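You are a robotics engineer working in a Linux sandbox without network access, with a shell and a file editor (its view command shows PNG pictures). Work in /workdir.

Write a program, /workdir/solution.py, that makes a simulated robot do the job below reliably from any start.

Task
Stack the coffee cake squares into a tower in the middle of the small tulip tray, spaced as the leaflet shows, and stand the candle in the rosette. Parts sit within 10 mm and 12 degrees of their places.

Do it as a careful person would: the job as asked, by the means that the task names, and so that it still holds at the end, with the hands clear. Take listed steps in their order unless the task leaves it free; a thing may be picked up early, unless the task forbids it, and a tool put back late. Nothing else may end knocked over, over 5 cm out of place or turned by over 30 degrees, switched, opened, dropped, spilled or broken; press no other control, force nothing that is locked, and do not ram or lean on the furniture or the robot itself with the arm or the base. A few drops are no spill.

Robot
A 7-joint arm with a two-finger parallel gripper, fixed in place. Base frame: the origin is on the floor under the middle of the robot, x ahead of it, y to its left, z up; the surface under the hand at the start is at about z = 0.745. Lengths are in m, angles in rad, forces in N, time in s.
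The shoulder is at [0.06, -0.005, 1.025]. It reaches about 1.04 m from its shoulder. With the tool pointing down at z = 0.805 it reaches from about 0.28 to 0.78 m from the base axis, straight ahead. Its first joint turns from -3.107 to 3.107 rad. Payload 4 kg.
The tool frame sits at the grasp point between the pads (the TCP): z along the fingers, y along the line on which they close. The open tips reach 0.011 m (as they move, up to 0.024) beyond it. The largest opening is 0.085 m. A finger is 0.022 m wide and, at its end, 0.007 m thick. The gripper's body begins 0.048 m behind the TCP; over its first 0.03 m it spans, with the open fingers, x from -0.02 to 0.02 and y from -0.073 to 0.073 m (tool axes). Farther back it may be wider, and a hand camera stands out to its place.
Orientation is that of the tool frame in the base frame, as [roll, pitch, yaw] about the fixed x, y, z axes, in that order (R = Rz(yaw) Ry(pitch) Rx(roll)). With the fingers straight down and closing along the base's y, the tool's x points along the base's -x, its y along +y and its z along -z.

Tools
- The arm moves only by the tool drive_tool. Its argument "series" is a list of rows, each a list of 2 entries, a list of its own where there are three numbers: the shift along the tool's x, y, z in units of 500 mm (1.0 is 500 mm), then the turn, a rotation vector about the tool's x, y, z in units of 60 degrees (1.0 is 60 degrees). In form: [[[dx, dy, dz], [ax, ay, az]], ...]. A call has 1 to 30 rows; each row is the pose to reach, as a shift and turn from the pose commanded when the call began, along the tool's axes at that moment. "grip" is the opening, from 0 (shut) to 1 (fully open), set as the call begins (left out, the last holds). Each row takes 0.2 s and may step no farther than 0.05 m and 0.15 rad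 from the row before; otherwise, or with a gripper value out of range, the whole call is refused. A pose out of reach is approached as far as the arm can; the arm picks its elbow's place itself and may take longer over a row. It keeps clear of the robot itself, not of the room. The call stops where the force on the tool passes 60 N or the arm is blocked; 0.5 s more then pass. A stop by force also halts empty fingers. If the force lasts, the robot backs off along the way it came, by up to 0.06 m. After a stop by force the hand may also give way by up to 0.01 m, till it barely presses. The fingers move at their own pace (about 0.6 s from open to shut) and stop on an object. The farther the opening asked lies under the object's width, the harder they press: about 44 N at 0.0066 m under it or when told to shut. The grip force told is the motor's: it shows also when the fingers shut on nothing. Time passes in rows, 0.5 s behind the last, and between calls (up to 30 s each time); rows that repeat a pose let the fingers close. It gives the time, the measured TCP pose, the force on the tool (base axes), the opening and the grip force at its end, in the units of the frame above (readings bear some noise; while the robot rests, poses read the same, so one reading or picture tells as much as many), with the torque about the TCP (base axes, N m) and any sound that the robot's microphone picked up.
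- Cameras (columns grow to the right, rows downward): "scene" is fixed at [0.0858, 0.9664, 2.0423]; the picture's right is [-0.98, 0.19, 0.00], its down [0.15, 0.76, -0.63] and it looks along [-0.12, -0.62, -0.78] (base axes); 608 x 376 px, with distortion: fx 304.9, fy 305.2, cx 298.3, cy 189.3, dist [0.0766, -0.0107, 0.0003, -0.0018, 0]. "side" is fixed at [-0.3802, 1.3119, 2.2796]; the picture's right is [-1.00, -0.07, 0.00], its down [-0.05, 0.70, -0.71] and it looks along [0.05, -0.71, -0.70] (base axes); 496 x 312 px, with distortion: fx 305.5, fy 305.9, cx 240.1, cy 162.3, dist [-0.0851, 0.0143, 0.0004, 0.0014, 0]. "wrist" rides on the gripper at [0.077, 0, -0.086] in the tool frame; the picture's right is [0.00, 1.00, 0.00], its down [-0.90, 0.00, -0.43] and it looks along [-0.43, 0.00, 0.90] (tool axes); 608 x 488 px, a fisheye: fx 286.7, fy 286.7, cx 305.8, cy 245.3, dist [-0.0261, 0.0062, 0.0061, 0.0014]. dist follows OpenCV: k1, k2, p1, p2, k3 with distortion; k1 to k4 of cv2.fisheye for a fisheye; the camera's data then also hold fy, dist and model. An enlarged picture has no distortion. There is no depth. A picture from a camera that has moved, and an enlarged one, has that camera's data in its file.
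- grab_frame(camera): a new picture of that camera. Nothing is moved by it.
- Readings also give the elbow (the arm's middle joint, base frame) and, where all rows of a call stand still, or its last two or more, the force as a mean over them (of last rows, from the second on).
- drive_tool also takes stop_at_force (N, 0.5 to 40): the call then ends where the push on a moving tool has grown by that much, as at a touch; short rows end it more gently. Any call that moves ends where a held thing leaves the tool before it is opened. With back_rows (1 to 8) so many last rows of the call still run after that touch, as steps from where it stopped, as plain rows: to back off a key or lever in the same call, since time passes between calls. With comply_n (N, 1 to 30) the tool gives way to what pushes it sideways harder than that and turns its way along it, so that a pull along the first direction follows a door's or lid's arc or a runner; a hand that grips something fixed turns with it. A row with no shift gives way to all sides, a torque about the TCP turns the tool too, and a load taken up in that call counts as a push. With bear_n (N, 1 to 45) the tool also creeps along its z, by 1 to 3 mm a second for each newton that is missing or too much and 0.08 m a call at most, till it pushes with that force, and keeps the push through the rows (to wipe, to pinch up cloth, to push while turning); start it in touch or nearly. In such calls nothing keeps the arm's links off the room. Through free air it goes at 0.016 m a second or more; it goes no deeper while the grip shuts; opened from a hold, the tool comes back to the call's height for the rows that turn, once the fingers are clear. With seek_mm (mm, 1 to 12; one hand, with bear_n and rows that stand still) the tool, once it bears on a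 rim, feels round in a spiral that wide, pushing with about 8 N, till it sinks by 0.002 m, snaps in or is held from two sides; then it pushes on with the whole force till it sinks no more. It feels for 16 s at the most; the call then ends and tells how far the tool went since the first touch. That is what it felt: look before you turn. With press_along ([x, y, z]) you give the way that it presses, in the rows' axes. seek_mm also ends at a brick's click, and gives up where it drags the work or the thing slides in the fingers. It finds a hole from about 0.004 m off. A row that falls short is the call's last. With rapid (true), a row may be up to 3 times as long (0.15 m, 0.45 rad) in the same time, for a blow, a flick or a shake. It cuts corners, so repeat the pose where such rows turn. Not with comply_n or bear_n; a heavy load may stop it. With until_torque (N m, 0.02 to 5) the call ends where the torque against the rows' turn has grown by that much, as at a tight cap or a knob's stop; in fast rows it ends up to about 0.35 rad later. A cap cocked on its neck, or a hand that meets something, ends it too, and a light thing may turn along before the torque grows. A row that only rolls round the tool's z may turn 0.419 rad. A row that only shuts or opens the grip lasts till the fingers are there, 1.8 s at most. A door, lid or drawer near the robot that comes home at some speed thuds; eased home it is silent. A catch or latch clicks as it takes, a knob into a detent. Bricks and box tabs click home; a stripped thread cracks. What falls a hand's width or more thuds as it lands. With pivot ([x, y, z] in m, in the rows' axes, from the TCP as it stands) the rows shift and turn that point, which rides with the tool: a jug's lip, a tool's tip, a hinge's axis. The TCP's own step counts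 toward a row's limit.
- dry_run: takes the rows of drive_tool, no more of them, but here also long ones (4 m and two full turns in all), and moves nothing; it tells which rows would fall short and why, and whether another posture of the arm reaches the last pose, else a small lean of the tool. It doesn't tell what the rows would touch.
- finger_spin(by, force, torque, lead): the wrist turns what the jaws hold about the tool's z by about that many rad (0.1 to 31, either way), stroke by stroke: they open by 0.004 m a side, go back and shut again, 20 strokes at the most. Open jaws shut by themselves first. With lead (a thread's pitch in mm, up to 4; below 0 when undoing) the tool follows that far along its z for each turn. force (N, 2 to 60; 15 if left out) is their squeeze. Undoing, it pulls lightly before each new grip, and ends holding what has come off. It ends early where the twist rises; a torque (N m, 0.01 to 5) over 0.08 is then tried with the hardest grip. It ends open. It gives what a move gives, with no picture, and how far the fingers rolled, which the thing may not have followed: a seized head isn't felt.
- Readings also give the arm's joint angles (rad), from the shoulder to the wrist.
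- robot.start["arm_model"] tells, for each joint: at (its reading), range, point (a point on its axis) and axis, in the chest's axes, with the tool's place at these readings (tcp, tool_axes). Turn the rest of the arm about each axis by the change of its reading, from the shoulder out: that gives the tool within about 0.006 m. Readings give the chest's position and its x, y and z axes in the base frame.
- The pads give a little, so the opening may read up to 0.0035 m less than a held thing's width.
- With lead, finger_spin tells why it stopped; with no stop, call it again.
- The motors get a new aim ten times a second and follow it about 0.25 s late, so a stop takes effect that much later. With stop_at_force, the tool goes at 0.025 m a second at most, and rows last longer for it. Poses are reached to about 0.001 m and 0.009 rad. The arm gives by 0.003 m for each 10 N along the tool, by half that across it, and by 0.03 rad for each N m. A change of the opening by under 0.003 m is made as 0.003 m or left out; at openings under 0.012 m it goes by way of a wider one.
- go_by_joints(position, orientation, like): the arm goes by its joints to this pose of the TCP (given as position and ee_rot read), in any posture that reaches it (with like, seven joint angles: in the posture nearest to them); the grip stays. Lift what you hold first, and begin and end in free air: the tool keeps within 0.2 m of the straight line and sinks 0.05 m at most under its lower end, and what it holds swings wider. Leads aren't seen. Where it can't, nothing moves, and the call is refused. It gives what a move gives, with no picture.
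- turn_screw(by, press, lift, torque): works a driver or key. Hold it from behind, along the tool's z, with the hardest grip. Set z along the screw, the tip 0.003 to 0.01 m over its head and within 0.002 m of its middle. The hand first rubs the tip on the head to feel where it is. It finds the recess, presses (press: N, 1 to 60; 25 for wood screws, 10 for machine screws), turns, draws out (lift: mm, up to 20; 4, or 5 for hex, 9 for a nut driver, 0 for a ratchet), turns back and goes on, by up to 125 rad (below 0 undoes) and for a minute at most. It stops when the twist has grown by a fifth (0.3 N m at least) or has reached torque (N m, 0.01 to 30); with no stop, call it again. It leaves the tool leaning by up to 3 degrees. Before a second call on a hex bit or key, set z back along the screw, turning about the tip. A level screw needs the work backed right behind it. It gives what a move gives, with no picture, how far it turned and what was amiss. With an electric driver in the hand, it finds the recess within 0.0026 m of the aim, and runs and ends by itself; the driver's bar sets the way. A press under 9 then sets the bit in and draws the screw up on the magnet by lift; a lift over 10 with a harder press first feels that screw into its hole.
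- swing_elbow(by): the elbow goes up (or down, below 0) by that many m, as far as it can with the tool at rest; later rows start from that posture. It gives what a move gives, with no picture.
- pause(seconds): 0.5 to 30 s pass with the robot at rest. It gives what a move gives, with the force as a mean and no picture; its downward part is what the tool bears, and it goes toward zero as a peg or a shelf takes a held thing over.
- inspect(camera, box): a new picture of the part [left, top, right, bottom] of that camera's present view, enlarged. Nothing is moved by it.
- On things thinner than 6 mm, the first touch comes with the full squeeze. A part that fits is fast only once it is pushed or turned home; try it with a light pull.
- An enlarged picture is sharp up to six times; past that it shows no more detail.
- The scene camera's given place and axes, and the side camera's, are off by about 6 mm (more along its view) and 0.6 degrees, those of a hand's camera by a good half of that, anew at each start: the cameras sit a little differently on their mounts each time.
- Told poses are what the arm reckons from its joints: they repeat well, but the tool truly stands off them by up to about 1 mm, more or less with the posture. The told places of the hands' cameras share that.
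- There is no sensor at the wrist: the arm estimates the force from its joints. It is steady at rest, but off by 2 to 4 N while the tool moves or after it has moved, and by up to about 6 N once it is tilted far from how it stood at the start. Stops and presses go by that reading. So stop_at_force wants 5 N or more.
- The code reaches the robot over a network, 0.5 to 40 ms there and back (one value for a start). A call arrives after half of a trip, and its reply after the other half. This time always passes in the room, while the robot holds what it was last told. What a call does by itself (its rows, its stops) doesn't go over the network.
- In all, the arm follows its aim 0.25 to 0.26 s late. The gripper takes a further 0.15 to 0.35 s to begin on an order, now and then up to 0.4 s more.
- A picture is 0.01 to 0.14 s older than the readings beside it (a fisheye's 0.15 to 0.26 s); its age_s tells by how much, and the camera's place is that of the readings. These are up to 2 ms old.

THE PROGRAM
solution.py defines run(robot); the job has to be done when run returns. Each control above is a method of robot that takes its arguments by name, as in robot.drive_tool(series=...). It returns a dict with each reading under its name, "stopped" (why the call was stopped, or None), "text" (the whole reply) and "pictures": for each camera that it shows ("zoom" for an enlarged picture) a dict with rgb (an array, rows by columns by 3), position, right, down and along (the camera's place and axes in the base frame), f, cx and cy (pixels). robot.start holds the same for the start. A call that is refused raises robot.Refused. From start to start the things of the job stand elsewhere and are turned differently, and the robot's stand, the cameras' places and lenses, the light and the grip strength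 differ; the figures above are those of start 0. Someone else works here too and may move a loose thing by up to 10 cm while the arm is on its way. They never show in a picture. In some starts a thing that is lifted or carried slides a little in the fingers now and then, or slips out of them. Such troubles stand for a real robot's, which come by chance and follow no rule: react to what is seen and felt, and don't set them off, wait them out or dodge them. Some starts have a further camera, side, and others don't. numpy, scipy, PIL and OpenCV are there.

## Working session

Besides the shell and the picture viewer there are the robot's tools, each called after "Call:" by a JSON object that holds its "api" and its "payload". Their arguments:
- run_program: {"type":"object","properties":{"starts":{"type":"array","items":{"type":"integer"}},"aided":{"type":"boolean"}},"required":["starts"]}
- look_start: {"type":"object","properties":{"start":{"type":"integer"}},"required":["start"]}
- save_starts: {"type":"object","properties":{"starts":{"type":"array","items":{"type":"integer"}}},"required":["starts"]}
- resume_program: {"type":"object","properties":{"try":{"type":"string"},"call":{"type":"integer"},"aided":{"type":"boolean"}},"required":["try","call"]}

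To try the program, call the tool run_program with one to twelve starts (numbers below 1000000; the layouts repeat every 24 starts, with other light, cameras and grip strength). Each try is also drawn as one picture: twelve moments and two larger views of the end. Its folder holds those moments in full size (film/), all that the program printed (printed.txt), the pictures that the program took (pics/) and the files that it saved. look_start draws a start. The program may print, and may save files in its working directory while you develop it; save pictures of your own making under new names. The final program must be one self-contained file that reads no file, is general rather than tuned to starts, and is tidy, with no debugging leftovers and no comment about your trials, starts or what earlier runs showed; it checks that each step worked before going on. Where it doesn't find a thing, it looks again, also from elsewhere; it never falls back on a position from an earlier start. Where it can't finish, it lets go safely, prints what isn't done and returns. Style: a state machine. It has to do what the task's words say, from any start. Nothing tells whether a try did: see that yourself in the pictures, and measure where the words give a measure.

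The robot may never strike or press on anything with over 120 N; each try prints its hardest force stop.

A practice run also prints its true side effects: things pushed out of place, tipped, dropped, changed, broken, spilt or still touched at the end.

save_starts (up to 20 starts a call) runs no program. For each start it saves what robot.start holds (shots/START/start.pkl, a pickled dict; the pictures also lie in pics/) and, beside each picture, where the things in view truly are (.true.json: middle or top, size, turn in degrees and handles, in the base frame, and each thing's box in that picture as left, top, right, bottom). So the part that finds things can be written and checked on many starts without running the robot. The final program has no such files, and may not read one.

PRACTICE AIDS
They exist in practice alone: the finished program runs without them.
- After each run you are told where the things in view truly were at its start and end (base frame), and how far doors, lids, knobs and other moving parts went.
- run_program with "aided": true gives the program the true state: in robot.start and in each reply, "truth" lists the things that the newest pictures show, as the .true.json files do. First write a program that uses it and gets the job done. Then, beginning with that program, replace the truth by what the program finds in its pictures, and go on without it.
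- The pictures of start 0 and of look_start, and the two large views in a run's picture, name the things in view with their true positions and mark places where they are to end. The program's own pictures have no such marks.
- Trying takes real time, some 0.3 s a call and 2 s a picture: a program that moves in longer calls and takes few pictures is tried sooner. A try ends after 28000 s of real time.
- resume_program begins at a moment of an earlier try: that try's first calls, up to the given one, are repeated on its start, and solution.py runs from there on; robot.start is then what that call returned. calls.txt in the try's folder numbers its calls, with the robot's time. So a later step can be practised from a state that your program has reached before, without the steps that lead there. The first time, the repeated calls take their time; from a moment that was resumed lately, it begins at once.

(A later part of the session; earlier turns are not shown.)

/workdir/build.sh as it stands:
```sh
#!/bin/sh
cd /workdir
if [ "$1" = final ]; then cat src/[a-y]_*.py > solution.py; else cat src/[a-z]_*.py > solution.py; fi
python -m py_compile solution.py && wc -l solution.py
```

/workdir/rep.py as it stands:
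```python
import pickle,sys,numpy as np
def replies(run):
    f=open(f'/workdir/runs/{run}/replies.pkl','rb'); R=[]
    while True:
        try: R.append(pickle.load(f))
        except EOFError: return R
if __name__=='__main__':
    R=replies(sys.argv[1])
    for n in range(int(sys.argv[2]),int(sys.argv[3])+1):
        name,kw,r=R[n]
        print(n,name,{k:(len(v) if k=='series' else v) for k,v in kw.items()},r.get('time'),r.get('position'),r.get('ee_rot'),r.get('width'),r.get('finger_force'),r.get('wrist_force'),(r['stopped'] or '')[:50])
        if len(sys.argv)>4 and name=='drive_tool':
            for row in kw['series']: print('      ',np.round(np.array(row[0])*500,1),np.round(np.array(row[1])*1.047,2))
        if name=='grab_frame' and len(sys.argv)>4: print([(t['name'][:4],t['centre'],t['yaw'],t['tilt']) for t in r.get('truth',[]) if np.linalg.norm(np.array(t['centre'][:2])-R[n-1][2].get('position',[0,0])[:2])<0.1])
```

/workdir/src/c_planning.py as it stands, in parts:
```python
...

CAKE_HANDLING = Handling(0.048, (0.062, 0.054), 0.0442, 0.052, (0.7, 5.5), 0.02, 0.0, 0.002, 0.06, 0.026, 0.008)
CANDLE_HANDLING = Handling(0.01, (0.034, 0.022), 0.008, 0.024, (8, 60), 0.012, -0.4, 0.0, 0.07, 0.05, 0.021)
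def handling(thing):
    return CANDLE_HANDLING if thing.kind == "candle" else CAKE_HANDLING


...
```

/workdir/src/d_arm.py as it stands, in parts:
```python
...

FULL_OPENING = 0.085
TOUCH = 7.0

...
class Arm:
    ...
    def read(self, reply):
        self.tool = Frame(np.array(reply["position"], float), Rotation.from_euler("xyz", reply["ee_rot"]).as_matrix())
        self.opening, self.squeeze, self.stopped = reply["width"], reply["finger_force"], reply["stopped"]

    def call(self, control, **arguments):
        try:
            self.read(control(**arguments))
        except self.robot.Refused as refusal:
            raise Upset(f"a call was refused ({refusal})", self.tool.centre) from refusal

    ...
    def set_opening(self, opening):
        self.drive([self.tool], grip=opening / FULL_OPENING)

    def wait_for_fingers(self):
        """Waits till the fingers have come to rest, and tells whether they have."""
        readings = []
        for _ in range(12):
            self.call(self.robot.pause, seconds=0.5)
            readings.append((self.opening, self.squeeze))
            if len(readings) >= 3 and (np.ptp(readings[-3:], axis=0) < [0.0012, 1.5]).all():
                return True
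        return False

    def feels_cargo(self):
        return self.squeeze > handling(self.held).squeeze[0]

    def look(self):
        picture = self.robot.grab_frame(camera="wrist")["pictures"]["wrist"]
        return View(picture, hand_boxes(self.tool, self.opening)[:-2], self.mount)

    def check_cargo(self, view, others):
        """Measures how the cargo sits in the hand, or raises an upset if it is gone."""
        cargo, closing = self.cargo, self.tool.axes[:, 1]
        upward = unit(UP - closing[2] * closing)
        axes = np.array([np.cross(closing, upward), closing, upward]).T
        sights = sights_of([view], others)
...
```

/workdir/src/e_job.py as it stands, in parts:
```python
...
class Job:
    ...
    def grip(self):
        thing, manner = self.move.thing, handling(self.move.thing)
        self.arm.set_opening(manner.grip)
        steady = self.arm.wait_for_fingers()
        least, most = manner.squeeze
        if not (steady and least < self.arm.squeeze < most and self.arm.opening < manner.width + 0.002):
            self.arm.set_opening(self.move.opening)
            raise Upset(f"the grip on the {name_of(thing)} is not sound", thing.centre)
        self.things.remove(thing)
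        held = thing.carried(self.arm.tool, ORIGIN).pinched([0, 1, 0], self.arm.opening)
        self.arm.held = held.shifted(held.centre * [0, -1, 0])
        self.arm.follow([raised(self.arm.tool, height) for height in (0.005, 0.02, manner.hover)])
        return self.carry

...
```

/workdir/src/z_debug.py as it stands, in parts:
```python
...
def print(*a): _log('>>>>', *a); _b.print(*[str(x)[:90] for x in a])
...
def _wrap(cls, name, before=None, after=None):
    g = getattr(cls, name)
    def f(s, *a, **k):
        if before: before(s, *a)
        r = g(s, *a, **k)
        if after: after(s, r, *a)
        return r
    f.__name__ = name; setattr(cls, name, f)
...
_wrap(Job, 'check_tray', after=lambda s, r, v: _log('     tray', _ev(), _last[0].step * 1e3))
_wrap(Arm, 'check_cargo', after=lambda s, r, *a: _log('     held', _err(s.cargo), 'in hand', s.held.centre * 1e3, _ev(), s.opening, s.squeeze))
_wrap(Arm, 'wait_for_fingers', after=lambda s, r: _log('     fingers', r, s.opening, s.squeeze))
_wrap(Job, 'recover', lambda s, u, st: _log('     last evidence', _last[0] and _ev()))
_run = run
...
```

```bash
cd /workdir && sort -s -k1,1 runs/021_start4/out.txt
```

```text
A 44.6/1.9(1.1) 44.6/1.9 44.6/2.0 44.6/2.4
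A 43.9/2.6(1.1) 44.3/2.5 44.3/2.4 44.3/2.9
A 44.6/2.0(1.1) 44.6/1.9 44.6/2.0 44.6/1.9
A 43.9/2.7(1.3) 43.9/2.8 43.9/2.9 44.3/2.3
A 44.6/2.3(1.1) 44.6/2.2 44.6/2.3 44.6/2.4
A 43.6/2.3(1.3) 43.6/2.0 43.6/2.2 43.6/2.2
A 43.9/1.5(1.3) 43.9/2.1 43.9/2.0 43.9/1.6
A 44.3/2.1(1.1) 44.3/1.5 44.3/1.4 44.3/1.5
A 43.6/2.0(1.1) 43.9/2.2 43.9/1.9 43.9/1.6
A 43.6/1.7(1.3) 43.9/2.4 43.9/2.3 43.9/1.6
A 43.6/2.3(1.2) 43.6/2.3 43.9/2.2 43.6/1.4
A 44.3/1.8(1.2) 44.3/1.9 44.3/0.9 44.3/1.8
B 49.7/0.0(1.1) 44.3/2.2(1.3) 44.3/2.2 44.3/2.2 44.3/2.5
B 50.0/0.1(1.1) 44.6/1.9(0.9) 44.6/2.1 44.6/2.5 44.6/1.5
B 49.7/0.1(0.9) 44.3/3.0(0.9) 44.3/2.5 44.3/3.3 44.3/2.3
B 50.0/0.1(1.1) 44.6/2.0(1.1) 44.6/2.4 44.6/2.4 44.6/2.6
B 49.7/0.2(0.9) 45.4/0.8(1.6) 45.4/1.5 45.4/1.5 45.4/1.2
B 50.4/0.0(1.1) 43.9/1.7(1.3) 43.9/2.7 43.9/2.0 43.9/1.6
B 49.7/0.1(0.9) 43.6/1.5(1.3) 43.6/2.2 43.6/2.7 43.6/2.0
B 50.4/0.1(0.9) 43.9/2.3(0.9) 43.9/1.7 43.9/1.0 43.9/2.4
B 49.7/0.0(1.1) 43.9/2.4(1.3) 43.9/2.1 43.9/1.4 43.9/2.1
B 49.7/0.1(1.1) 43.9/2.1(1.4) 43.9/1.7 43.9/2.3 43.9/1.9
B 49.7/0.0(1.2) 43.9/1.7(1.3) 43.9/2.4 43.9/1.9 43.9/1.9
B 50.4/0.1(1.1) 43.9/2.0(1.0) 43.9/2.3 43.9/1.9 43.9/2.0
C 50.4/0.1(1.1) 47.5/0.3(1.2) 43.6/3.4(1.1) 43.6/3.3 43.6/3.8 43.6/3.8
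C 50.8/0.0(0.9) 47.9/0.8(1.2) 43.2/3.1(0.9) 43.2/3.5 43.2/4.0 43.2/4.2
C 50.0/0.0(0.9) 47.2/0.6(1.2) 43.6/2.8(1.1) 43.6/3.2 43.6/3.3 43.6/3.5
C 50.8/0.0(1.1) 47.9/1.3(1.2) 43.2/3.3(1.1) 43.2/4.4 43.2/3.6 43.2/4.0
C 50.0/0.0(1.1) 47.2/0.0(1.2) 44.3/1.0(1.2) 44.6/1.5 44.6/1.2 44.6/1.1
C 50.8/0.1(0.9) 47.5/0.1(1.2) 43.6/2.3(1.2) 43.6/2.3 43.6/2.3 43.6/2.4
C 50.8/0.0(0.9) 47.5/0.1(1.2) 43.9/2.3(1.2) 43.9/1.9 43.9/1.6 43.9/2.0
C 50.8/0.0(1.1) 46.8/0.1(1.2) 44.3/2.3(1.2) 44.3/1.3 44.3/0.6 44.3/1.4
C 50.8/0.1(1.2) 46.8/0.1(1.2) 44.3/1.6(1.2) 44.3/1.4 44.3/0.9 44.3/1.3
C 50.8/0.0(1.2) 46.8/0.1(1.2) 43.6/2.5(1.2) 43.6/2.7 43.6/2.5 43.6/1.6
C 50.8/0.1(1.1) 47.5/0.0(1.3) 43.9/1.8(1.2) 43.9/1.4 43.9/2.1 43.9/1.4
C 50.8/0.2(1.1) 47.9/0.1(1.3) 44.3/0.8(1.2) 44.3/1.9 44.3/1.2 44.3/1.5
```

```bash
cd /workdir && cat > solution.py <<'E'
import numpy as np
def run(robot):
    still=[[[0,0,0],[0,0,0]]]
    f=open('out.txt','w'); rng=np.random.default_rng(1)
    def go(mm):
        r=robot.drive_tool(series=still,grip=mm/85); return r
    def s(r): return '%.1f/%.1f'%(r['width']*1e3,r['finger_force'])
    sign=1
    for k in range(16):
        for name,steps in (('A',[44.2]),('C',[50.8,47.7,44.6]),('D',[47.7,44.6])):
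            out=[]; go(62); sign=-sign
            dy=sign*rng.uniform(0.001,0.0025); da=sign*rng.uniform(0.0,0.03)*(1 if k%2 else -1)
            t=robot.drive_tool(series=[[[0,dy/0.5,0],[0,0,da/1.047]]]*2)['time']
            for mm in steps:
                r=go(mm); out.append(s(r)+'(%.1f)'%(r['time']-t)); t=r['time']
            out+=[s(robot.pause(seconds=0.5)) for _ in range(3)]
            print(name,k,'%.1f %.1f'%(dy*1e3,np.degrees(da)),*out,file=f,flush=True)
    go(62)
    r=robot.drive_tool(series=[[[0,0,-0.06*k],[0,0,0]] for k in (1,2,3)])
E
```

```text
(no output)
```

Call:
{"api": "resume_program", "payload": {"try": "019_start4", "call": 41}}

```text
start 4: the program ran to its end; ended at 441 s after 338 calls; force stops 0; side effects: none; picture: runs/022_start4/film.png
truly, at the start (base frame, m): small tulip tray middle [0.578, -0.061, 0.761], turned -88.0 degrees; chocolate-topped cake square middle [0.655, -0.284, 0.773], turned -88.0 degrees; white-iced cake square middle [0.495, -0.366, 0.773], turned -94.0 degrees; white-iced cake square middle [0.655, 0.164, 0.773], turned -91.0 degrees; white-iced cake square middle [0.495, -0.284, 0.773], turned -83.0 degrees; chocolate-topped cake square middle [0.575, -0.366, 0.773], turned -84.0 degrees; chocolate-topped cake square middle [0.735, -0.284, 0.773], turned -85.0 degrees; white-iced cake square middle [0.495, 0.164, 0.773], turned -91.0 degrees; chocolate-topped cake square middle [0.575, 0.246, 0.773], turned -90.0 degrees; chocolate-topped cake square middle [0.655, -0.366, 0.773], turned -88.0 degrees; coffee-iced cake square middle [0.575, 0.164, 0.773], turned -96.0 degrees; coffee-iced cake square middle [0.495, 0.246, 0.773], turned -89.0 degrees; coffee-iced cake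 square middle [0.735, 0.246, 0.773], turned -93.0 degrees; coffee-iced cake square middle [0.575, -0.284, 0.773], turned -85.0 degrees; rosette cake square middle [0.648, 0.268, 0.78], turned 157.0 degrees; candle board middle [0.615, -0.325, 0.759], turned -90.0 degrees
truly, at the end (base frame, m): small tulip tray middle [0.578, -0.061, 0.761], turned -88.0 degrees; chocolate-topped cake square middle [0.655, -0.284, 0.773], turned -88.0 degrees; white-iced cake square middle [0.655, 0.164, 0.773], turned -91.0 degrees; white-iced cake square middle [0.495, -0.284, 0.773], turned -83.0 degrees; chocolate-topped cake square middle [0.575, -0.366, 0.773], turned -84.0 degrees; chocolate-topped cake square middle [0.735, -0.284, 0.773], turned -85.0 degrees; white-iced cake square middle [0.495, 0.164, 0.773], turned -91.0 degrees; chocolate-topped cake square middle [0.576, 0.248, 0.773], turned -107.0 degrees; chocolate-topped cake square middle [0.655, -0.366, 0.773], turned -88.0 degrees; coffee-iced cake square middle [0.575, 0.164, 0.773], turned -96.0 degrees; coffee-iced cake square middle [0.495, 0.246, 0.773], turned -89.0 degrees; coffee-iced cake square middle [0.735, 0.246, 0.773], turned -93.0 degrees; coffee-iced cake square middle [0.575, -0.284, 0.773], turned -85.0 degrees; rosette cake square middle [0.648, 0.268, 0.78], turned 157.0 degrees; long cake board middle [0.615, 0.205, 0.75], turned -90.0 degrees; red-checked towel middle [0.72, 0.386, 0.771], its own corners [[0.705, 0.366, 0.746], [0.823, 0.349, 0.752], [0.696, 0.343, 0.794], [0.588, 0.354, 0.754]], 16% lying open
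```

```bash
cd /workdir; sort -s -k1,1 runs/$(ls runs | tail -1)/out.txt
```

```text
A 0 -1.8 1.6 44.6/2.1(1.1) 44.6/1.9 44.6/2.4 44.6/2.3
A 1 2.2 0.7 38.5/13.2(1.3) 44.3/1.8 44.3/1.5 44.3/0.6
A 2 -1.5 1.4 44.6/1.2(1.1) 44.6/2.1 44.6/1.6 44.6/1.4
A 3 1.3 0.5 43.9/2.3(1.4) 43.9/2.8 43.9/1.9 43.9/2.6
A 4 -2.4 1.2 44.6/1.8(1.1) 44.6/1.7 44.6/2.2 44.6/1.5
A 5 1.8 0.2 44.6/1.8(1.1) 44.6/1.6 44.6/1.7 44.6/1.7
A 6 -1.1 0.9 43.9/2.7(1.2) 43.9/2.2 43.9/2.1 43.9/1.9
A 7 1.9 0.4 44.3/1.6(1.3) 44.3/1.4 44.3/1.8 44.3/1.6
A 8 -1.2 1.4 44.6/1.6(1.9) 44.3/1.7 44.3/1.7 44.3/1.8
A 9 1.3 0.1 44.3/2.0(1.1) 44.3/2.1 44.6/2.0 44.6/1.4
A 10 -1.4 0.0 43.9/1.9(1.3) 43.9/2.1 43.9/1.9 43.9/2.4
A 11 1.3 1.1 43.6/2.1(1.3) 43.6/2.3 43.6/2.4 43.6/2.1
A 12 -2.3 0.7 44.3/1.3(1.2) 44.3/1.0 44.3/1.0 44.3/1.5
A 13 2.2 1.5 43.9/2.1(1.1) 43.9/2.0 43.9/1.9 43.9/1.9
A 14 -2.2 0.1 44.3/0.9(1.3) 44.3/1.5 44.3/1.0 44.3/1.6
A 15 2.0 0.3 44.3/1.7(1.1) 44.3/1.6 44.3/1.2 44.3/1.8
C 0 1.2 -1.6 50.8/0.1(1.1) 47.9/0.1(1.2) 43.9/3.1(1.1) 44.3/3.2 44.3/2.9 44.3/3.1
C 1 -1.8 -0.0 51.1/0.1(1.1) 47.2/0.0(1.2) 44.6/1.4(1.2) 44.6/1.9 44.6/1.0 44.6/1.5
C 2 1.5 -0.8 50.8/0.2(1.1) 47.5/0.0(1.2) 45.4/1.1(1.2) 45.4/1.5 45.4/1.0 45.4/1.6
C 3 -2.1 -0.5 50.8/0.0(1.2) 47.5/0.1(1.2) 43.9/1.9(1.2) 43.9/1.9 43.9/2.5 43.9/1.8
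C 4 1.8 -0.5 51.1/0.1(1.1) 47.5/0.1(1.2) 44.6/1.4(1.2) 44.6/0.9 44.6/1.5 44.6/1.4
C 5 -1.9 -1.3 50.8/0.0(1.1) 47.5/0.0(1.3) 45.4/1.3(1.2) 45.4/1.2 45.4/1.4 45.4/1.1
C 6 1.7 -0.1 50.8/0.0(1.2) 47.9/0.0(1.2) 43.6/2.2(1.2) 43.6/1.9 43.6/2.0 43.6/2.1
C 7 -2.3 -0.9 51.1/0.2(1.1) 47.5/0.0(1.2) 44.6/1.0(1.2) 44.6/1.3 44.6/1.0 44.6/1.8
C 8 2.0 -1.4 51.1/0.0(1.1) 48.2/0.1(1.2) 44.6/0.8(1.2) 44.6/1.2 44.6/1.4 44.6/1.7
C 9 -2.3 -1.5 51.5/0.0(1.1) 47.5/0.3(1.2) 45.4/0.9(1.2) 45.4/1.1 45.4/1.5 45.4/1.0
C 10 2.0 -1.2 50.8/0.0(1.1) 47.5/0.1(1.3) 43.9/1.7(1.2) 44.3/1.7 44.3/1.9 44.3/2.2
C 11 -2.2 -1.7 51.5/0.2(0.9) 47.5/0.1(1.2) 44.6/1.9(1.2) 44.6/0.8 44.6/2.1 44.6/1.1
C 12 1.9 -0.0 51.1/0.0(1.1) 47.2/0.0(1.3) 44.6/1.0(1.2) 44.6/1.2 44.6/1.3 44.6/1.5
C 13 -2.0 -0.4 50.8/0.1(1.1) 47.5/0.1(1.2) 43.6/2.1(1.2) 43.6/2.2 43.6/2.0 43.6/2.8
C 14 2.2 -0.3 51.1/0.0(1.1) 47.2/0.1(1.2) 44.6/1.5(1.3) 44.6/1.0 44.6/0.8 44.6/1.8
C 15 -1.6 -0.0 51.1/0.1(1.1) 47.2/0.1(1.3) 44.6/1.3(1.2) 44.6/1.6 44.6/1.5 44.6/1.4
D 0 -1.5 0.7 47.9/0.6(1.3) 43.9/2.5(0.9) 43.9/2.9 43.9/2.8 43.9/2.8
D 1 2.1 0.9 47.5/0.0(1.1) 44.3/1.8(1.2) 44.3/1.6 44.3/2.2 44.3/1.8
D 2 -1.2 0.7 47.9/0.1(1.2) 43.9/2.0(1.2) 43.9/2.4 43.9/2.4 43.9/2.3
D 3 1.7 1.7 47.9/0.1(0.9) 43.9/1.9(1.2) 44.3/2.1 44.3/2.0 44.3/1.7
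D 4 -1.2 1.7 47.9/0.0(1.1) 44.3/1.1(1.2) 44.3/1.7 44.3/1.3 44.3/1.8
D 5 1.9 1.6 47.9/0.0(1.2) 43.9/2.3(1.2) 43.9/2.3 43.9/2.4 43.9/2.6
D 6 -2.0 1.5 47.5/0.0(0.9) 45.4/1.3(1.2) 45.4/1.1 45.4/0.8 45.4/1.4
D 7 1.8 1.3 47.9/0.1(1.1) 43.9/1.8(1.3) 43.9/1.8 43.9/1.9 43.9/2.1
D 8 -1.3 1.4 47.5/0.2(1.1) 43.9/1.9(1.2) 43.9/1.9 43.9/1.6 43.9/2.4
D 9 2.3 0.8 47.9/0.0(1.1) 43.6/1.7(1.3) 43.6/2.1 43.6/2.3 43.6/2.5
D 10 -2.3 0.5 47.9/0.1(1.1) 43.6/1.9(1.2) 43.6/1.8 43.6/2.1 43.6/2.3
D 11 1.2 0.8 47.9/0.1(1.1) 43.9/1.3(1.2) 43.9/2.3 43.9/1.8 43.9/2.0
D 12 -2.0 1.6 47.5/0.0(1.2) 43.9/2.0(1.2) 43.9/2.0 43.9/2.3 43.9/2.0
D 13 2.2 0.4 47.5/0.0(1.3) 44.6/0.7(1.2) 44.6/1.7 44.6/1.1 44.6/1.6
D 14 -1.6 0.5 47.5/0.1(1.1) 43.9/0.8(1.3) 43.9/1.8 43.9/1.7 43.9/1.4
D 15 1.4 0.7 47.5/0.0(1.1) 43.9/1.8(1.2) 43.9/1.3 43.9/2.1 43.9/1.9
```

```bash
cd /workdir && cat > ed.py <<'E'
def sub(f, a, b):
    f = '/workdir/src/' + f
    s = open(f).read(); assert s.count(a) == 1, (f, a, s.count(a)); open(f, 'w').write(s.replace(a, b))
E
python - <<'E'
from ed import sub
sub('e_job.py', '''        self.arm.set_opening(manner.grip)
        steady = self.arm.wait_for_fingers()
        least, most = manner.squeeze
        if not (steady and least < self.arm.squeeze < most and self.arm.opening < manner.width + 0.002):
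''', '''        if not self.arm.close(manner):
''')
sub('d_arm.py', '''        for _ in range(12):
            self.call(self.robot.pause, seconds=0.5)
            readings.append((self.opening, self.squeeze))
            if len(readings) >= 3 and (np.ptp(readings[-3:], axis=0) < [0.0012, 1.5]).all():
                return True
        return False
''', '''        for _ in range(12):
            self.call(self.robot.pause, seconds=0.5)
            readings = readings[-2:] + [(self.opening, self.squeeze)]
            if len(readings) == 3 and (np.ptp(readings, axis=0) < [0.0012, 1.5 + 0.2 * self.squeeze]).all():
                self.opening, self.squeeze = np.mean(readings, axis=0)
                return True
        return False

    def close(self, manner):
        """Closes in small steps, so that the pads arrive slowly, and tells whether the hold is sound."""
        least, most = manner.squeeze
        self.set_opening(manner.grip + FINGER_STEP)
        for opening in (manner.grip, manner.grip - FINGER_STEP):
            self.set_opening(opening)
            steady = self.wait_for_fingers()
            if self.squeeze > least:
                return steady and self.squeeze < most and self.opening < manner.width + 0.002
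        return False
''')
sub('d_arm.py', '''FULL_OPENING = 0.085
''', '''FULL_OPENING, FINGER_STEP = 0.085, 0.0032
''')
sub('d_arm.py', '''        return self.squeeze > handling(self.held).squeeze[0]
''', '''        return self.squeeze > 0.6 * handling(self.held).squeeze[0]
''')
sub('c_planning.py', '''0.0442, 0.052, (0.7, 5.5)''', '''0.0444, 0.052, (0.75, 6)''')
sub('z_debug.py', '''s.opening, s.squeeze))
_wrap(Job, 'recover\'''', '''round(s.opening, 4), round(s.squeeze, 1)))
_wrap(Job, 'recover\'''')
E
./build.sh
cat > grips.py <<'E'
import sys,numpy as np
from rep import replies
for run in sys.argv[1:]:
    R=replies(run); out=[]; odd=[]
    for n,(name,kw,r) in enumerate(R):
        if name=='drive_tool' and 'grip' in kw and (kw['grip']*85<46 and kw['grip']*85>38 or kw['grip']*85<10):
            seq=[(R[n-1][2]['width'],R[n-1][2]['finger_force']),(r['width'],r['finger_force'])]
            k=n+1
            while R[k][0]=='pause': seq.append((R[k][2]['width'],R[k][2]['finger_force'])); k+=1
            dt=r['time']-R[n-1][2]['time']
            out.append('%.1f/%.1f'%(seq[-1][0]*1e3,np.mean([x[1] for x in seq[-3:]])))
            if kw['grip']*85>38 and (dt>1.5 or len(seq)>5 or max(x[1] for x in seq)>5): odd.append((n,round(dt,1),seq))
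    print(run,*out)
    for o in odd: print('   odd',o)
E
```

```text
1560 solution.py
```

Call:
{"api": "run_program", "payload": {"starts": [12,1,2,3,5,6], "aided": true}}

```text
start 12: the program ran to its end; ended at 651 s after 483 calls; force stops 0; side effects: none; picture: runs/023_start12/film.png
truly, at the start (base frame, m): small tulip tray middle [0.595, -0.063, 0.761], turned -89.0 degrees; chocolate-topped cake square middle [0.646, -0.286, 0.773], turned -88.0 degrees; white-iced cake square middle [0.489, -0.4, 0.773], turned 162.0 degrees; white-iced cake square middle [0.655, 0.164, 0.773], turned -91.0 degrees; white-iced cake square middle [0.486, -0.287, 0.773], turned -83.0 degrees; chocolate-topped cake square middle [0.566, -0.368, 0.773], turned -84.0 degrees; chocolate-topped cake square middle [0.726, -0.285, 0.773], turned -85.0 degrees; white-iced cake square middle [0.495, 0.164, 0.773], turned -91.0 degrees; chocolate-topped cake square middle [0.571, 0.256, 0.773], turned -73.0 degrees; chocolate-topped cake square middle [0.646, -0.368, 0.773], turned -87.0 degrees; coffee-iced cake square middle [0.593, 0.153, 0.773], turned -90.0 degrees; coffee-iced cake square middle [0.495, 0.246, 0.773], turned -89.0 degrees; coffee-iced cake square middle [0.735, 0.246, 0.773], turned -93.0 degrees; coffee-iced cake square middle [0.566, -0.286, 0.773], turned -84.0 degrees; rosette cake square middle [0.655, 0.246, 0.78], turned -96.0 degrees; birthday candle middle [0.726, -0.367, 0.798], turned -90.0 degrees
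truly, at the end (base frame, m): small tulip tray middle [0.595, -0.063, 0.761], turned -89.0 degrees; chocolate-topped cake square middle [0.66, -0.127, 0.767], turned -89.0 degrees; white-iced cake square middle [0.661, -0.062, 0.767], turned 91.0 degrees; white-iced cake square middle [0.596, -0.129, 0.767], turned -89.0 degrees; white-iced cake square middle [0.529, -0.064, 0.767], turned -179.0 degrees; chocolate-topped cake square middle [0.532, -0.129, 0.767], turned -89.0 degrees; chocolate-topped cake square middle [0.529, -0.001, 0.767], turned -179.0 degrees; white-iced cake square middle [0.591, 0.003, 0.767], turned -89.0 degrees; chocolate-topped cake square middle [0.595, -0.064, 0.767], turned -89.0 degrees; chocolate-topped cake square middle [0.658, 0.001, 0.767], turned -89.0 degrees; coffee-iced cake square middle [0.626, -0.03, 0.803], turned 91.0 degrees; coffee-iced cake square middle [0.627, -0.095, 0.803], turned -89.0 degrees; coffee-iced cake square middle [0.563, -0.03, 0.803], turned -88.0 degrees; coffee-iced cake square middle [0.562, -0.096, 0.803], turned -89.0 degrees; rosette cake square middle [0.595, -0.065, 0.846], turned -89.0 degrees; birthday candle middle [0.595, -0.065, 0.897], turned 16.0 degrees
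Done: the tower stands and the candle is in the rosette.

start 1: the program ran to its end; ended at 1916 s after 1372 calls; force stops 0; side effects: none; picture: runs/023_start1/film.png
truly, at the start (base frame, m): small tulip tray middle [0.59, -0.061, 0.761], turned -94.0 degrees; chocolate-topped cake square middle [0.65, -0.288, 0.773], turned -86.0 degrees; white-iced cake square middle [0.492, -0.375, 0.773], turned -92.0 degrees; white-iced cake square middle [0.655, 0.164, 0.773], turned -91.0 degrees; white-iced cake square middle [0.49, -0.293, 0.773], turned -82.0 degrees; chocolate-topped cake square middle [0.572, -0.372, 0.773], turned -83.0 degrees; chocolate-topped cake square middle [0.73, -0.286, 0.773], turned -84.0 degrees; white-iced cake square middle [0.495, 0.164, 0.773], turned -92.0 degrees; chocolate-topped cake square middle [0.575, 0.246, 0.773], turned -90.0 degrees; chocolate-topped cake square middle [0.652, -0.37, 0.773], turned -86.0 degrees; coffee-iced cake square middle [0.575, 0.164, 0.773], turned -96.0 degrees; coffee-iced cake square middle [0.495, 0.246, 0.773], turned -89.0 degrees; coffee-iced cake square middle [0.735, 0.246, 0.773], turned -93.0 degrees; coffee-iced cake square middle [0.57, -0.29, 0.773], turned -83.0 degrees; rosette cake square middle [0.655, 0.246, 0.78], turned -96.0 degrees; birthday candle middle [0.732, -0.368, 0.798], turned -88.0 degrees
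truly, at the end (base frame, m): small tulip tray middle [0.59, -0.061, 0.761], turned -94.0 degrees; chocolate-topped cake square middle [0.53, 0.008, 0.767], turned -94.0 degrees; white-iced cake square middle [0.583, -0.127, 0.767], turned -94.0 degrees; white-iced cake square middle [0.594, 0.005, 0.767], turned -94.0 degrees; white-iced cake square middle [0.524, -0.055, 0.767], turned 176.0 degrees; chocolate-topped cake square middle [0.657, -0.002, 0.767], turned -95.0 degrees; chocolate-topped cake square middle [0.648, -0.13, 0.767], turned -94.0 degrees; white-iced cake square middle [0.655, -0.065, 0.767], turned 85.0 degrees; chocolate-topped cake square middle [0.589, -0.061, 0.767], turned -95.0 degrees; chocolate-topped cake square middle [0.52, -0.12, 0.767], turned -94.0 degrees; coffee-iced cake square middle [0.559, -0.026, 0.803], turned -95.0 degrees; coffee-iced cake square middle [0.618, -0.098, 0.803], turned -95.0 degrees; coffee-iced cake square middle [0.623, -0.032, 0.803], turned -95.0 degrees; coffee-iced cake square middle [0.556, -0.089, 0.803], turned 176.0 degrees; rosette cake square middle [0.59, -0.061, 0.846], turned -95.0 degrees; birthday candle middle [0.587, -0.061, 0.896], turned -124.0 degrees
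lower: the arm was stopped (stopped in row 2: the force on the tool changed by as much as 
lower: the arm was stopped (stopped in row 2: the force on the tool changed by as much as 
lower: the arm was stopped (stopped in row 2: the force on the tool changed by as much as 
lower: the arm was stopped (stopped in row 2: the force on the tool changed by as much as 
lower: the arm was stopped (stopped in row 2: the force on the tool changed by as much as 
lower: the arm was stopped (stopped in row 2: the force on the tool changed by as much as 
lower: the arm was stopped (stopped in row 2: the force on the tool changed by as much as 
lower: the arm was stopped (stopped in row 2: the force on the tool changed by as much as 
lower: the arm was stopped (stopped in row 2: the force on the tool changed by as much as 
lower: the arm was stopped (stopped in row 2: the force on the tool changed by as much as 
lower: the arm was stopped (stopped in row 2: the force on the tool changed by as much as 
lower: the arm was stopped (stopped in row 2: the force on the tool changed by as much as 
lower: the arm was stopped (stopped in row 2: the force on the tool changed by as much as 
lower: the arm was stopped (stopped in row 2: the force on the tool changed by as much as 
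lower: the arm was stopped (stopped in row 2: the force on the tool changed by as much as 
lower: the arm was stopped (stopped in row 2: the force on the tool changed by as much as 
lower: the arm was stopped (stopped in row 2: the force on the tool changed by as much as 
lower: the arm was stopped (stopped in row 2: the force on the tool changed by as much as 
approach: the chocolate square is not where it was expected
Done: the tower stands and the candle is in the rosette.

start 2: the program ran to its end; ended at 636 s after 469 calls; force stops 0; side effects: none; picture: runs/023_start2/film.png
truly, at the start (base frame, m): small tulip tray middle [0.594, -0.061, 0.761], turned -94.0 degrees; chocolate-topped cake square middle [0.652, -0.29, 0.773], turned -89.0 degrees; white-iced cake square middle [0.49, -0.37, 0.773], turned -95.0 degrees; white-iced cake square middle [0.655, 0.164, 0.773], turned -91.0 degrees; white-iced cake square middle [0.492, -0.288, 0.773], turned -84.0 degrees; chocolate-topped cake square middle [0.57, -0.371, 0.773], turned -85.0 degrees; chocolate-topped cake square middle [0.732, -0.291, 0.773], turned -86.0 degrees; white-iced cake square middle [0.495, 0.164, 0.773], turned -92.0 degrees; chocolate-topped cake square middle [0.575, 0.246, 0.773], turned -90.0 degrees; chocolate-topped cake square middle [0.65, -0.372, 0.773], turned -88.0 degrees; coffee-iced cake square middle [0.575, 0.164, 0.773], turned -96.0 degrees; coffee-iced cake square middle [0.495, 0.246, 0.773], turned -89.0 degrees; coffee-iced cake square middle [0.735, 0.246, 0.773], turned -93.0 degrees; coffee-iced cake square middle [0.572, -0.289, 0.773], turned -86.0 degrees; rosette cake square middle [0.655, 0.246, 0.78], turned -96.0 degrees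; birthday candle middle [0.73, -0.373, 0.798], turned -91.0 degrees
truly, at the end (base frame, m): small tulip tray middle [0.594, -0.061, 0.761], turned -94.0 degrees; chocolate-topped cake square middle [0.533, 0.006, 0.767], turned -94.0 degrees; white-iced cake square middle [0.588, -0.127, 0.767], turned -94.0 degrees; white-iced cake square middle [0.596, 0.005, 0.767], turned -94.0 degrees; white-iced cake square middle [0.527, -0.056, 0.767], turned 176.0 degrees; chocolate-topped cake square middle [0.66, -0.002, 0.767], turned -94.0 degrees; chocolate-topped cake square middle [0.653, -0.129, 0.767], turned -94.0 degrees; white-iced cake square middle [0.658, -0.065, 0.767], turned 86.0 degrees; chocolate-topped cake square middle [0.593, -0.062, 0.767], turned -94.0 degrees; chocolate-topped cake square middle [0.525, -0.122, 0.767], turned -94.0 degrees; coffee-iced cake square middle [0.563, -0.027, 0.803], turned -94.0 degrees; coffee-iced cake square middle [0.626, -0.032, 0.803], turned -94.0 degrees; coffee-iced cake square middle [0.623, -0.098, 0.803], turned -93.0 degrees; coffee-iced cake square middle [0.559, -0.09, 0.803], turned 176.0 degrees; rosette cake square middle [0.593, -0.062, 0.846], turned -94.0 degrees; birthday candle middle [0.589, -0.061, 0.896], turned 27.0 degrees
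Done: the tower stands and the candle is in the rosette.

start 3: the program ran to its end; ended at 668 s after 501 calls; force stops 0; side effects: none; picture: runs/023_start3/film.png
truly, at the start (base frame, m): small tulip tray middle [0.576, 0.036, 0.761], turned -87.0 degrees; chocolate-topped cake square middle [0.652, -0.191, 0.773], turned -88.0 degrees; white-iced cake square middle [0.492, -0.273, 0.773], turned -94.0 degrees; white-iced cake square middle [0.649, 0.263, 0.773], turned -93.0 degrees; white-iced cake square middle [0.492, -0.191, 0.773], turned -83.0 degrees; chocolate-topped cake square middle [0.572, -0.273, 0.773], turned -84.0 degrees; chocolate-topped cake square middle [0.732, -0.191, 0.773], turned -85.0 degrees; white-iced cake square middle [0.489, 0.269, 0.773], turned -94.0 degrees; chocolate-topped cake square middle [0.572, 0.348, 0.773], turned -92.0 degrees; chocolate-topped cake square middle [0.652, -0.273, 0.773], turned -88.0 degrees; coffee-iced cake square middle [0.569, 0.266, 0.773], turned -99.0 degrees; coffee-iced cake square middle [0.492, 0.351, 0.773], turned -92.0 degrees; coffee-iced cake square middle [0.732, 0.341, 0.773], turned -96.0 degrees; coffee-iced cake square middle [0.572, -0.191, 0.773], turned -85.0 degrees; rosette cake square middle [0.652, 0.345, 0.78], turned -98.0 degrees; birthday candle middle [0.732, -0.273, 0.798], turned -90.0 degrees
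truly, at the end (base frame, m): small tulip tray middle [0.576, 0.036, 0.761], turned -87.0 degrees; chocolate-topped cake square middle [0.575, 0.035, 0.767], turned -87.0 degrees; white-iced cake square middle [0.569, 0.102, 0.767], turned -87.0 degrees; white-iced cake square middle [0.579, -0.031, 0.767], turned -87.0 degrees; white-iced cake square middle [0.641, 0.037, 0.767], turned 3.0 degrees; chocolate-topped cake square middle [0.515, -0.032, 0.767], turned -87.0 degrees; chocolate-topped cake square middle [0.507, 0.095, 0.767], turned 3.0 degrees; white-iced cake square middle [0.511, 0.031, 0.767], turned 3.0 degrees; chocolate-topped cake square middle [0.635, 0.103, 0.767], turned -87.0 degrees; chocolate-topped cake square middle [0.643, -0.025, 0.767], turned -87.0 degrees; coffee-iced cake square middle [0.546, 0.002, 0.803], turned -87.0 degrees; coffee-iced cake square middle [0.606, 0.068, 0.803], turned 3.0 degrees; coffee-iced cake square middle [0.541, 0.067, 0.803], turned 93.0 degrees; coffee-iced cake square middle [0.609, 0.005, 0.803], turned -87.0 degrees; rosette cake square middle [0.575, 0.034, 0.846], turned -87.0 degrees; birthday candle middle [0.579, 0.034, 0.896], turned 156.0 degrees
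approach: the chocolate square is not where it was expected
Done: the tower stands and the candle is in the rosette.

start 5: the program ran to its end; ended at 647 s after 483 calls; force stops 0; side effects: none; picture: runs/023_start5/film.png
truly, at the start (base frame, m): small tulip tray middle [0.581, -0.06, 0.761], turned -93.0 degrees; chocolate-topped cake square middle [0.653, -0.296, 0.773], turned -92.0 degrees; white-iced cake square middle [0.488, -0.367, 0.773], turned -97.0 degrees; white-iced cake square middle [0.655, 0.164, 0.773], turned -91.0 degrees; white-iced cake square middle [0.493, -0.285, 0.773], turned -87.0 degrees; chocolate-topped cake square middle [0.568, -0.372, 0.773], turned -88.0 degrees; chocolate-topped cake square middle [0.733, -0.301, 0.773], turned -89.0 degrees; white-iced cake square middle [0.495, 0.164, 0.773], turned -91.0 degrees; chocolate-topped cake square middle [0.579, 0.23, 0.773], turned 89.0 degrees; chocolate-topped cake square middle [0.648, -0.377, 0.773], turned -91.0 degrees; coffee-iced cake square middle [0.575, 0.164, 0.773], turned -96.0 degrees; coffee-iced cake square middle [0.495, 0.246, 0.773], turned -89.0 degrees; coffee-iced cake square middle [0.735, 0.246, 0.773], turned -93.0 degrees; coffee-iced cake square middle [0.573, -0.29, 0.773], turned -88.0 degrees; rosette cake square middle [0.655, 0.246, 0.78], turned -96.0 degrees; birthday candle middle [0.728, -0.382, 0.798], turned -94.0 degrees
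truly, at the end (base frame, m): small tulip tray middle [0.581, -0.06, 0.761], turned -93.0 degrees; chocolate-topped cake square middle [0.579, -0.06, 0.767], turned -93.0 degrees; white-iced cake square middle [0.514, -0.055, 0.767], turned 177.0 degrees; white-iced cake square middle [0.583, 0.006, 0.767], turned -93.0 degrees; white-iced cake square middle [0.646, -0.062, 0.767], turned 177.0 degrees; chocolate-topped cake square middle [0.519, 0.007, 0.767], turned -93.0 degrees; chocolate-topped cake square middle [0.641, -0.126, 0.767], turned -93.0 degrees; white-iced cake square middle [0.576, -0.125, 0.767], turned -93.0 degrees; chocolate-topped cake square middle [0.512, -0.12, 0.767], turned -3.0 degrees; chocolate-topped cake square middle [0.647, 0.001, 0.767], turned -93.0 degrees; coffee-iced cake square middle [0.55, -0.026, 0.803], turned -93.0 degrees; coffee-iced cake square middle [0.613, -0.029, 0.803], turned -93.0 degrees; coffee-iced cake square middle [0.61, -0.096, 0.803], turned -92.0 degrees; coffee-iced cake square middle [0.546, -0.09, 0.803], turned 177.0 degrees; rosette cake square middle [0.581, -0.061, 0.846], turned -92.0 degrees; birthday candle middle [0.578, -0.058, 0.896], turned 97.0 degrees
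Done: the tower stands and the candle is in the rosette.

start 6: the program ran to its end; ended at 628 s after 481 calls; force stops 0; side effects: none; picture: runs/023_start6/film.png
truly, at the start (base frame, m): small tulip tray middle [0.586, -0.061, 0.761], turned -90.0 degrees; chocolate-topped cake square middle [0.655, -0.284, 0.773], turned -88.0 degrees; white-iced cake square middle [0.495, -0.366, 0.773], turned -94.0 degrees; white-iced cake square middle [0.655, 0.164, 0.773], turned -91.0 degrees; white-iced cake square middle [0.495, -0.284, 0.773], turned -83.0 degrees; chocolate-topped cake square middle [0.575, -0.366, 0.773], turned -84.0 degrees; chocolate-topped cake square middle [0.735, -0.284, 0.773], turned -85.0 degrees; white-iced cake square middle [0.495, 0.164, 0.773], turned -91.0 degrees; chocolate-topped cake square middle [0.575, 0.246, 0.773], turned -90.0 degrees; chocolate-topped cake square middle [0.655, -0.366, 0.773], turned -88.0 degrees; coffee-iced cake square middle [0.575, 0.164, 0.773], turned -96.0 degrees; coffee-iced cake square middle [0.495, 0.246, 0.773], turned -89.0 degrees; coffee-iced cake square middle [0.735, 0.246, 0.773], turned -93.0 degrees; coffee-iced cake square middle [0.575, -0.284, 0.773], turned -85.0 degrees; rosette cake square middle [0.655, 0.246, 0.78], turned -96.0 degrees; birthday candle middle [0.735, -0.366, 0.798], turned -90.0 degrees
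truly, at the end (base frame, m): small tulip tray middle [0.586, -0.061, 0.761], turned -90.0 degrees; chocolate-topped cake square middle [0.648, -0.126, 0.767], turned -90.0 degrees; white-iced cake square middle [0.651, -0.06, 0.767], turned 180.0 degrees; white-iced cake square middle [0.584, -0.127, 0.767], turned -91.0 degrees; white-iced cake square middle [0.52, -0.059, 0.767], turned 180.0 degrees; chocolate-topped cake square middle [0.521, -0.125, 0.767], turned -90.0 degrees; chocolate-topped cake square middle [0.52, 0.004, 0.767], turned 179.0 degrees; white-iced cake square middle [0.585, 0.005, 0.767], turned -90.0 degrees; chocolate-topped cake square middle [0.584, -0.061, 0.767], turned -90.0 degrees; chocolate-topped cake square middle [0.65, 0.002, 0.767], turned -91.0 degrees; coffee-iced cake square middle [0.615, -0.094, 0.803], turned -91.0 degrees; coffee-iced cake square middle [0.553, -0.093, 0.803], turned -91.0 degrees; coffee-iced cake square middle [0.553, -0.027, 0.803], turned -91.0 degrees; coffee-iced cake square middle [0.617, -0.028, 0.803], turned 180.0 degrees; rosette cake square middle [0.584, -0.063, 0.846], turned -90.0 degrees; birthday candle middle [0.585, -0.064, 0.897], turned 23.0 degrees
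Done: the tower stands and the candle is in the rosette.
```

```bash
cd /workdir; python grips.py 023_start{12,1,2,3,5,6} | cut -c1-260; grep -n ">>>>" runs/023_start1/out.txt | cut -c1-60 | tr '\n' ';' | cut -c1-600; echo; grep "!! call" runs/023_start1/out.txt | cut -c1-170 | head -30
```

```text
023_start12 45.6/1.5 45.2/1.3 45.2/2.1 44.4/2.9 45.2/1.8 44.4/2.2 45.2/1.9 45.2/1.5 44.4/2.3 44.9/2.1 45.6/1.3 44.4/2.4 44.9/1.9 45.6/1.4 10.0/2.3 10.0/20.2
   odd (43, 1.4, [(0.0485, 0.1), (0.0396, 9.2), (0.0452, 3.7), (0.0396, 9.1), (0.0456, 1.7), (0.0456, 1.6), (0.0456, 1.3)])
   odd (75, 1.9, [(0.0476, 0.8), (0.0456, 1.3), (0.0456, 1.6), (0.0452, 1.3), (0.0452, 1.1)])
   odd (299, 1.6, [(0.0476, 0.6), (0.0449, 1.9), (0.0449, 1.9), (0.0449, 2.3), (0.0449, 2.1)])
   odd (325, 1.8, [(0.0479, 0.1), (0.0456, 1.4), (0.0456, 1.2), (0.0456, 1.1), (0.0456, 1.7)])
   odd (351, 1.8, [(0.0479, 0.6), (0.0464, 0.2), (0.0449, 2.6), (0.0444, 2.4), (0.0444, 2.3)])
   odd (411, 1.1, [(0.0479, 1.1), (0.0399, 11.1), (0.0456, 1.3), (0.0456, 1.6), (0.0456, 1.4)])
023_start1 44.8/1.6 44.5/2.0 45.2/1.5 44.5/1.8 45.2/1.7 44.5/1.9 44.8/1.9 44.5/1.7 45.2/1.6 44.8/1.6 44.5/2.3 44.8/2.0 44.5/1.8 44.5/2.0 44.8/1.5 44.5/1.7 44.5/2.0 44.5/1.5 44.8/1.7 44.5/1.7 44.5/1.8 44.8/1.8 10.1/19.2 10.1/19.2 44.8/2.0 44.5/1.7 45.2/1.7 44.8
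   odd (1264, 0.9, [(0.0481, 1.1), (0.0391, 15.3), (0.0448, 1.5), (0.0448, 0.4), (0.0448, 0.6)])
023_start2 45.2/1.6 44.6/3.2 43.9/2.9 43.9/2.9 43.9/2.9 45.2/1.7 45.2/1.9 44.9/2.1 45.2/1.6 44.9/2.4 45.2/1.9 45.2/1.5 44.6/2.2 44.9/2.5 9.9/21.0
   odd (42, 1.9, [(0.0485, 0.0), (0.0446, 0.0), (0.0452, 1.5), (0.0452, 1.2), (0.0452, 2.0)])
   odd (199, 2.3, [(0.0479, 0.2), (0.0452, 1.8), (0.0452, 2.0), (0.0452, 1.8), (0.0452, 1.8)])
   odd (226, 1.8, [(0.0485, 0.0), (0.0459, 3.8), (0.0545, 0.0), (0.0449, 1.9), (0.0449, 2.0), (0.0449, 2.4)])
   odd (253, 1.9, [(0.0479, 0.5), (0.0452, 1.4), (0.0452, 1.4), (0.0452, 1.9), (0.0452, 1.4)])
   odd (313, 1.8, [(0.0479, 0.8), (0.0465, 0.8), (0.0396, 0.2), (0.0449, 1.5), (0.0452, 1.9), (0.0452, 2.3)])
   odd (342, 1.7, [(0.0479, 0.4), (0.0452, 1.5), (0.0452, 1.5), (0.0452, 1.5), (0.0452, 1.4)])
023_start3 44.9/1.4 44.9/1.6 44.9/1.8 45.2/1.1 44.9/1.7 44.9/1.7 44.9/1.5 44.9/1.6 44.9/1.3 45.2/1.6 44.9/1.4 44.9/1.3 45.2/1.0 44.9/1.7 10.0/19.4
   odd (112, 1.9, [(0.0479, 0.6), (0.0449, 1.9), (0.0449, 2.4), (0.0449, 1.8), (0.0449, 1.1)])
   odd (138, 1.1, [(0.0479, 0.3), (0.042, 21.1), (0.0452, 1.5), (0.0452, 0.9), (0.0452, 0.9)])
   odd (195, 1.1, [(0.0479, 0.5), (0.044, 7.6), (0.0452, 2.6), (0.0449, 1.0), (0.0449, 1.5)])
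   odd (274, 0.9, [(0.0479, 0.9), (0.0452, 3.5), (0.0456, 4.0), (0.0449, 1.8), (0.0449, 1.1), (0.0449, 0.9)])
   odd (393, 1.1, [(0.0479, 0.6), (0.0449, 6.2), (0.0464, 4.2), (0.0473, 0.0), (0.0452, 1.1), (0.0452, 1.0), (0.0452, 1.0)])
023_start5 45.1/1.4 44.8/1.8 44.8/1.9 44.8/2.0 44.8/2.0 45.1/1.2 45.1/1.7 44.8/2.1 44.8/1.8 44.8/2.0 45.1/1.5 44.8/2.0 44.8/1.9 44.8/1.8 9.9/18.2
023_start6 44.7/1.6 45.2/1.4 44.7/1.6 43.5/2.8 43.5/3.0 44.7/1.3 43.5/2.8 45.2/1.1 43.2/3.3 43.5/2.4 43.5/2.7 43.5/2.5 44.7/1.3 43.5/2.7 9.9/19.3
   odd (70, 1.7, [(0.0481, 0.8), (0.0461, 0.7), (0.0444, 1.5), (0.0455, 1.7), (0.0452, 1.0)])
   odd (238, 1.6, [(0.0476, 0.5), (0.0452, 0.8), (0.0452, 1.2), (0.0452, 1.4), (0.0452, 0.7)])
528:>>>> lower: the arm was stopped (stopped in row 2: the f;541:>>>> lower: the arm was stopped (stopped in row 2: the f;554:>>>> lower: the arm was stopped (stopped in row 2: the f;567:>>>> lower: the arm was stopped (stopped in row 2: the f;580:>>>> lower: the arm was stopped (stopped in row 2: the f;593:>>>> lower: the arm was stopped (stopped in row 2: the f;606:>>>> lower: the arm was stopped (stopped in row 2: the f;619:>>>> lower: the arm was stopped (stopped in row 2: the f;632:>>>> lower: the arm was stopped (stopped in row 2: the f;645:>>>> lower: the arm was stopped (stopped in row

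     !! call 405 drive_tool stopped in row 10: the held thing left the tool; the command [] 0.0445 1.9 [2.2, -1.2, -0.1]
     !! call 488 drive_tool stopped in row 8: the held thing left the tool; the commande [] 0.0445 1.9 [1.1, -0.9, -0.4]
     !! call 576 drive_tool stopped in row 25: the held thing left the tool; the command [] 0.0445 1.2 [1.3, -0.2, 0.1]
     !! call 717 drive_tool stopped in row 2: the force on the tool changed by as much a [] 0.0101 19.4 [2.9, -1.1, 1.5]
     !! call 731 drive_tool stopped in row 2: the force on the tool changed by as much a [] 0.0101 18.6 [1.4, -1.5, 1.6]
     !! call 748 drive_tool stopped in row 2: the force on the tool changed by as much a [] 0.0101 19.3 [0.9, -0.5, -0.4]
     !! call 763 drive_tool stopped in row 2: the force on the tool changed by as much a [] 0.0101 19.3 [2.2, 0.4, 2.0]
     !! call 778 drive_tool stopped in row 2: the force on the tool changed by as much a [] 0.0101 19.0 [3.2, -1.0, 0.6]
     !! call 793 drive_tool stopped in row 2: the force on the tool changed by as much a [] 0.0101 18.8 [1.0, -0.2, 0.0]
     !! call 811 drive_tool stopped in row 2: the force on the tool changed by as much a [] 0.0101 19.1 [1.3, -0.8, 0.7]
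     !! call 826 drive_tool stopped in row 2: the force on the tool changed by as much a [] 0.0101 18.9 [2.0, -0.3, 2.0]
     !! call 843 drive_tool stopped in row 2: the force on the tool changed by as much a [] 0.0101 19.0 [2.0, 0.8, 0.8]
     !! call 858 drive_tool stopped in row 2: the force on the tool changed by as much a [] 0.0101 18.7 [0.8, 0.6, 0.7]
     !! call 877 drive_tool stopped in row 2: the force on the tool changed by as much a [] 0.0101 19.1 [2.7, 0.5, 0.8]
     !! call 892 drive_tool stopped in row 2: the force on the tool changed by as much a [] 0.0101 19.4 [0.9, -1.3, 0.2]
     !! call 914 drive_tool stopped in row 2: the force on the tool changed by as much a [] 0.0101 19.3 [1.3, -1.3, 0.4]
     !! call 929 drive_tool stopped in row 2: the force on the tool changed by as much a [] 0.0101 18.7 [1.6, -0.9, 0.9]
     !! call 943 drive_tool stopped in row 2: the force on the tool changed by as much a [] 0.0101 19.2 [2.1, 0.6, 0.3]
     !! call 961 drive_tool stopped in row 2: the force on the tool changed by as much a [] 0.0101 18.6 [3.1, 0.8, 1.3]
     !! call 980 drive_tool stopped in row 2: the force on the tool changed by as much a [] 0.0101 19.1 [3.4, 0.9, 2.3]
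     !! call 999 drive_tool stopped in row 2: the force on the tool changed by as much a [] 0.0101 19.3 [2.5, -2.0, 2.4]
     !! call 1096 drive_tool stopped in row 3: the held thing left the tool; the commande [] 0.0452 1.7 [2.8, -1.5, 2.6]
     !! call 1127 drive_tool stopped in row 2: the held thing left the tool; the commande [] 0.0448 1.8 [1.2, 0.5, 3.1]
     !! call 1151 drive_tool stopped in row 9: the held thing left the tool; the commande [] 0.0445 1.4 [2.2, -0.8, 0.1]
     !! call 1268 drive_tool stopped in row 1: the held thing left the tool; the commande [] 0.0445 0.9 [0.7, 0.7, -0.4]
```

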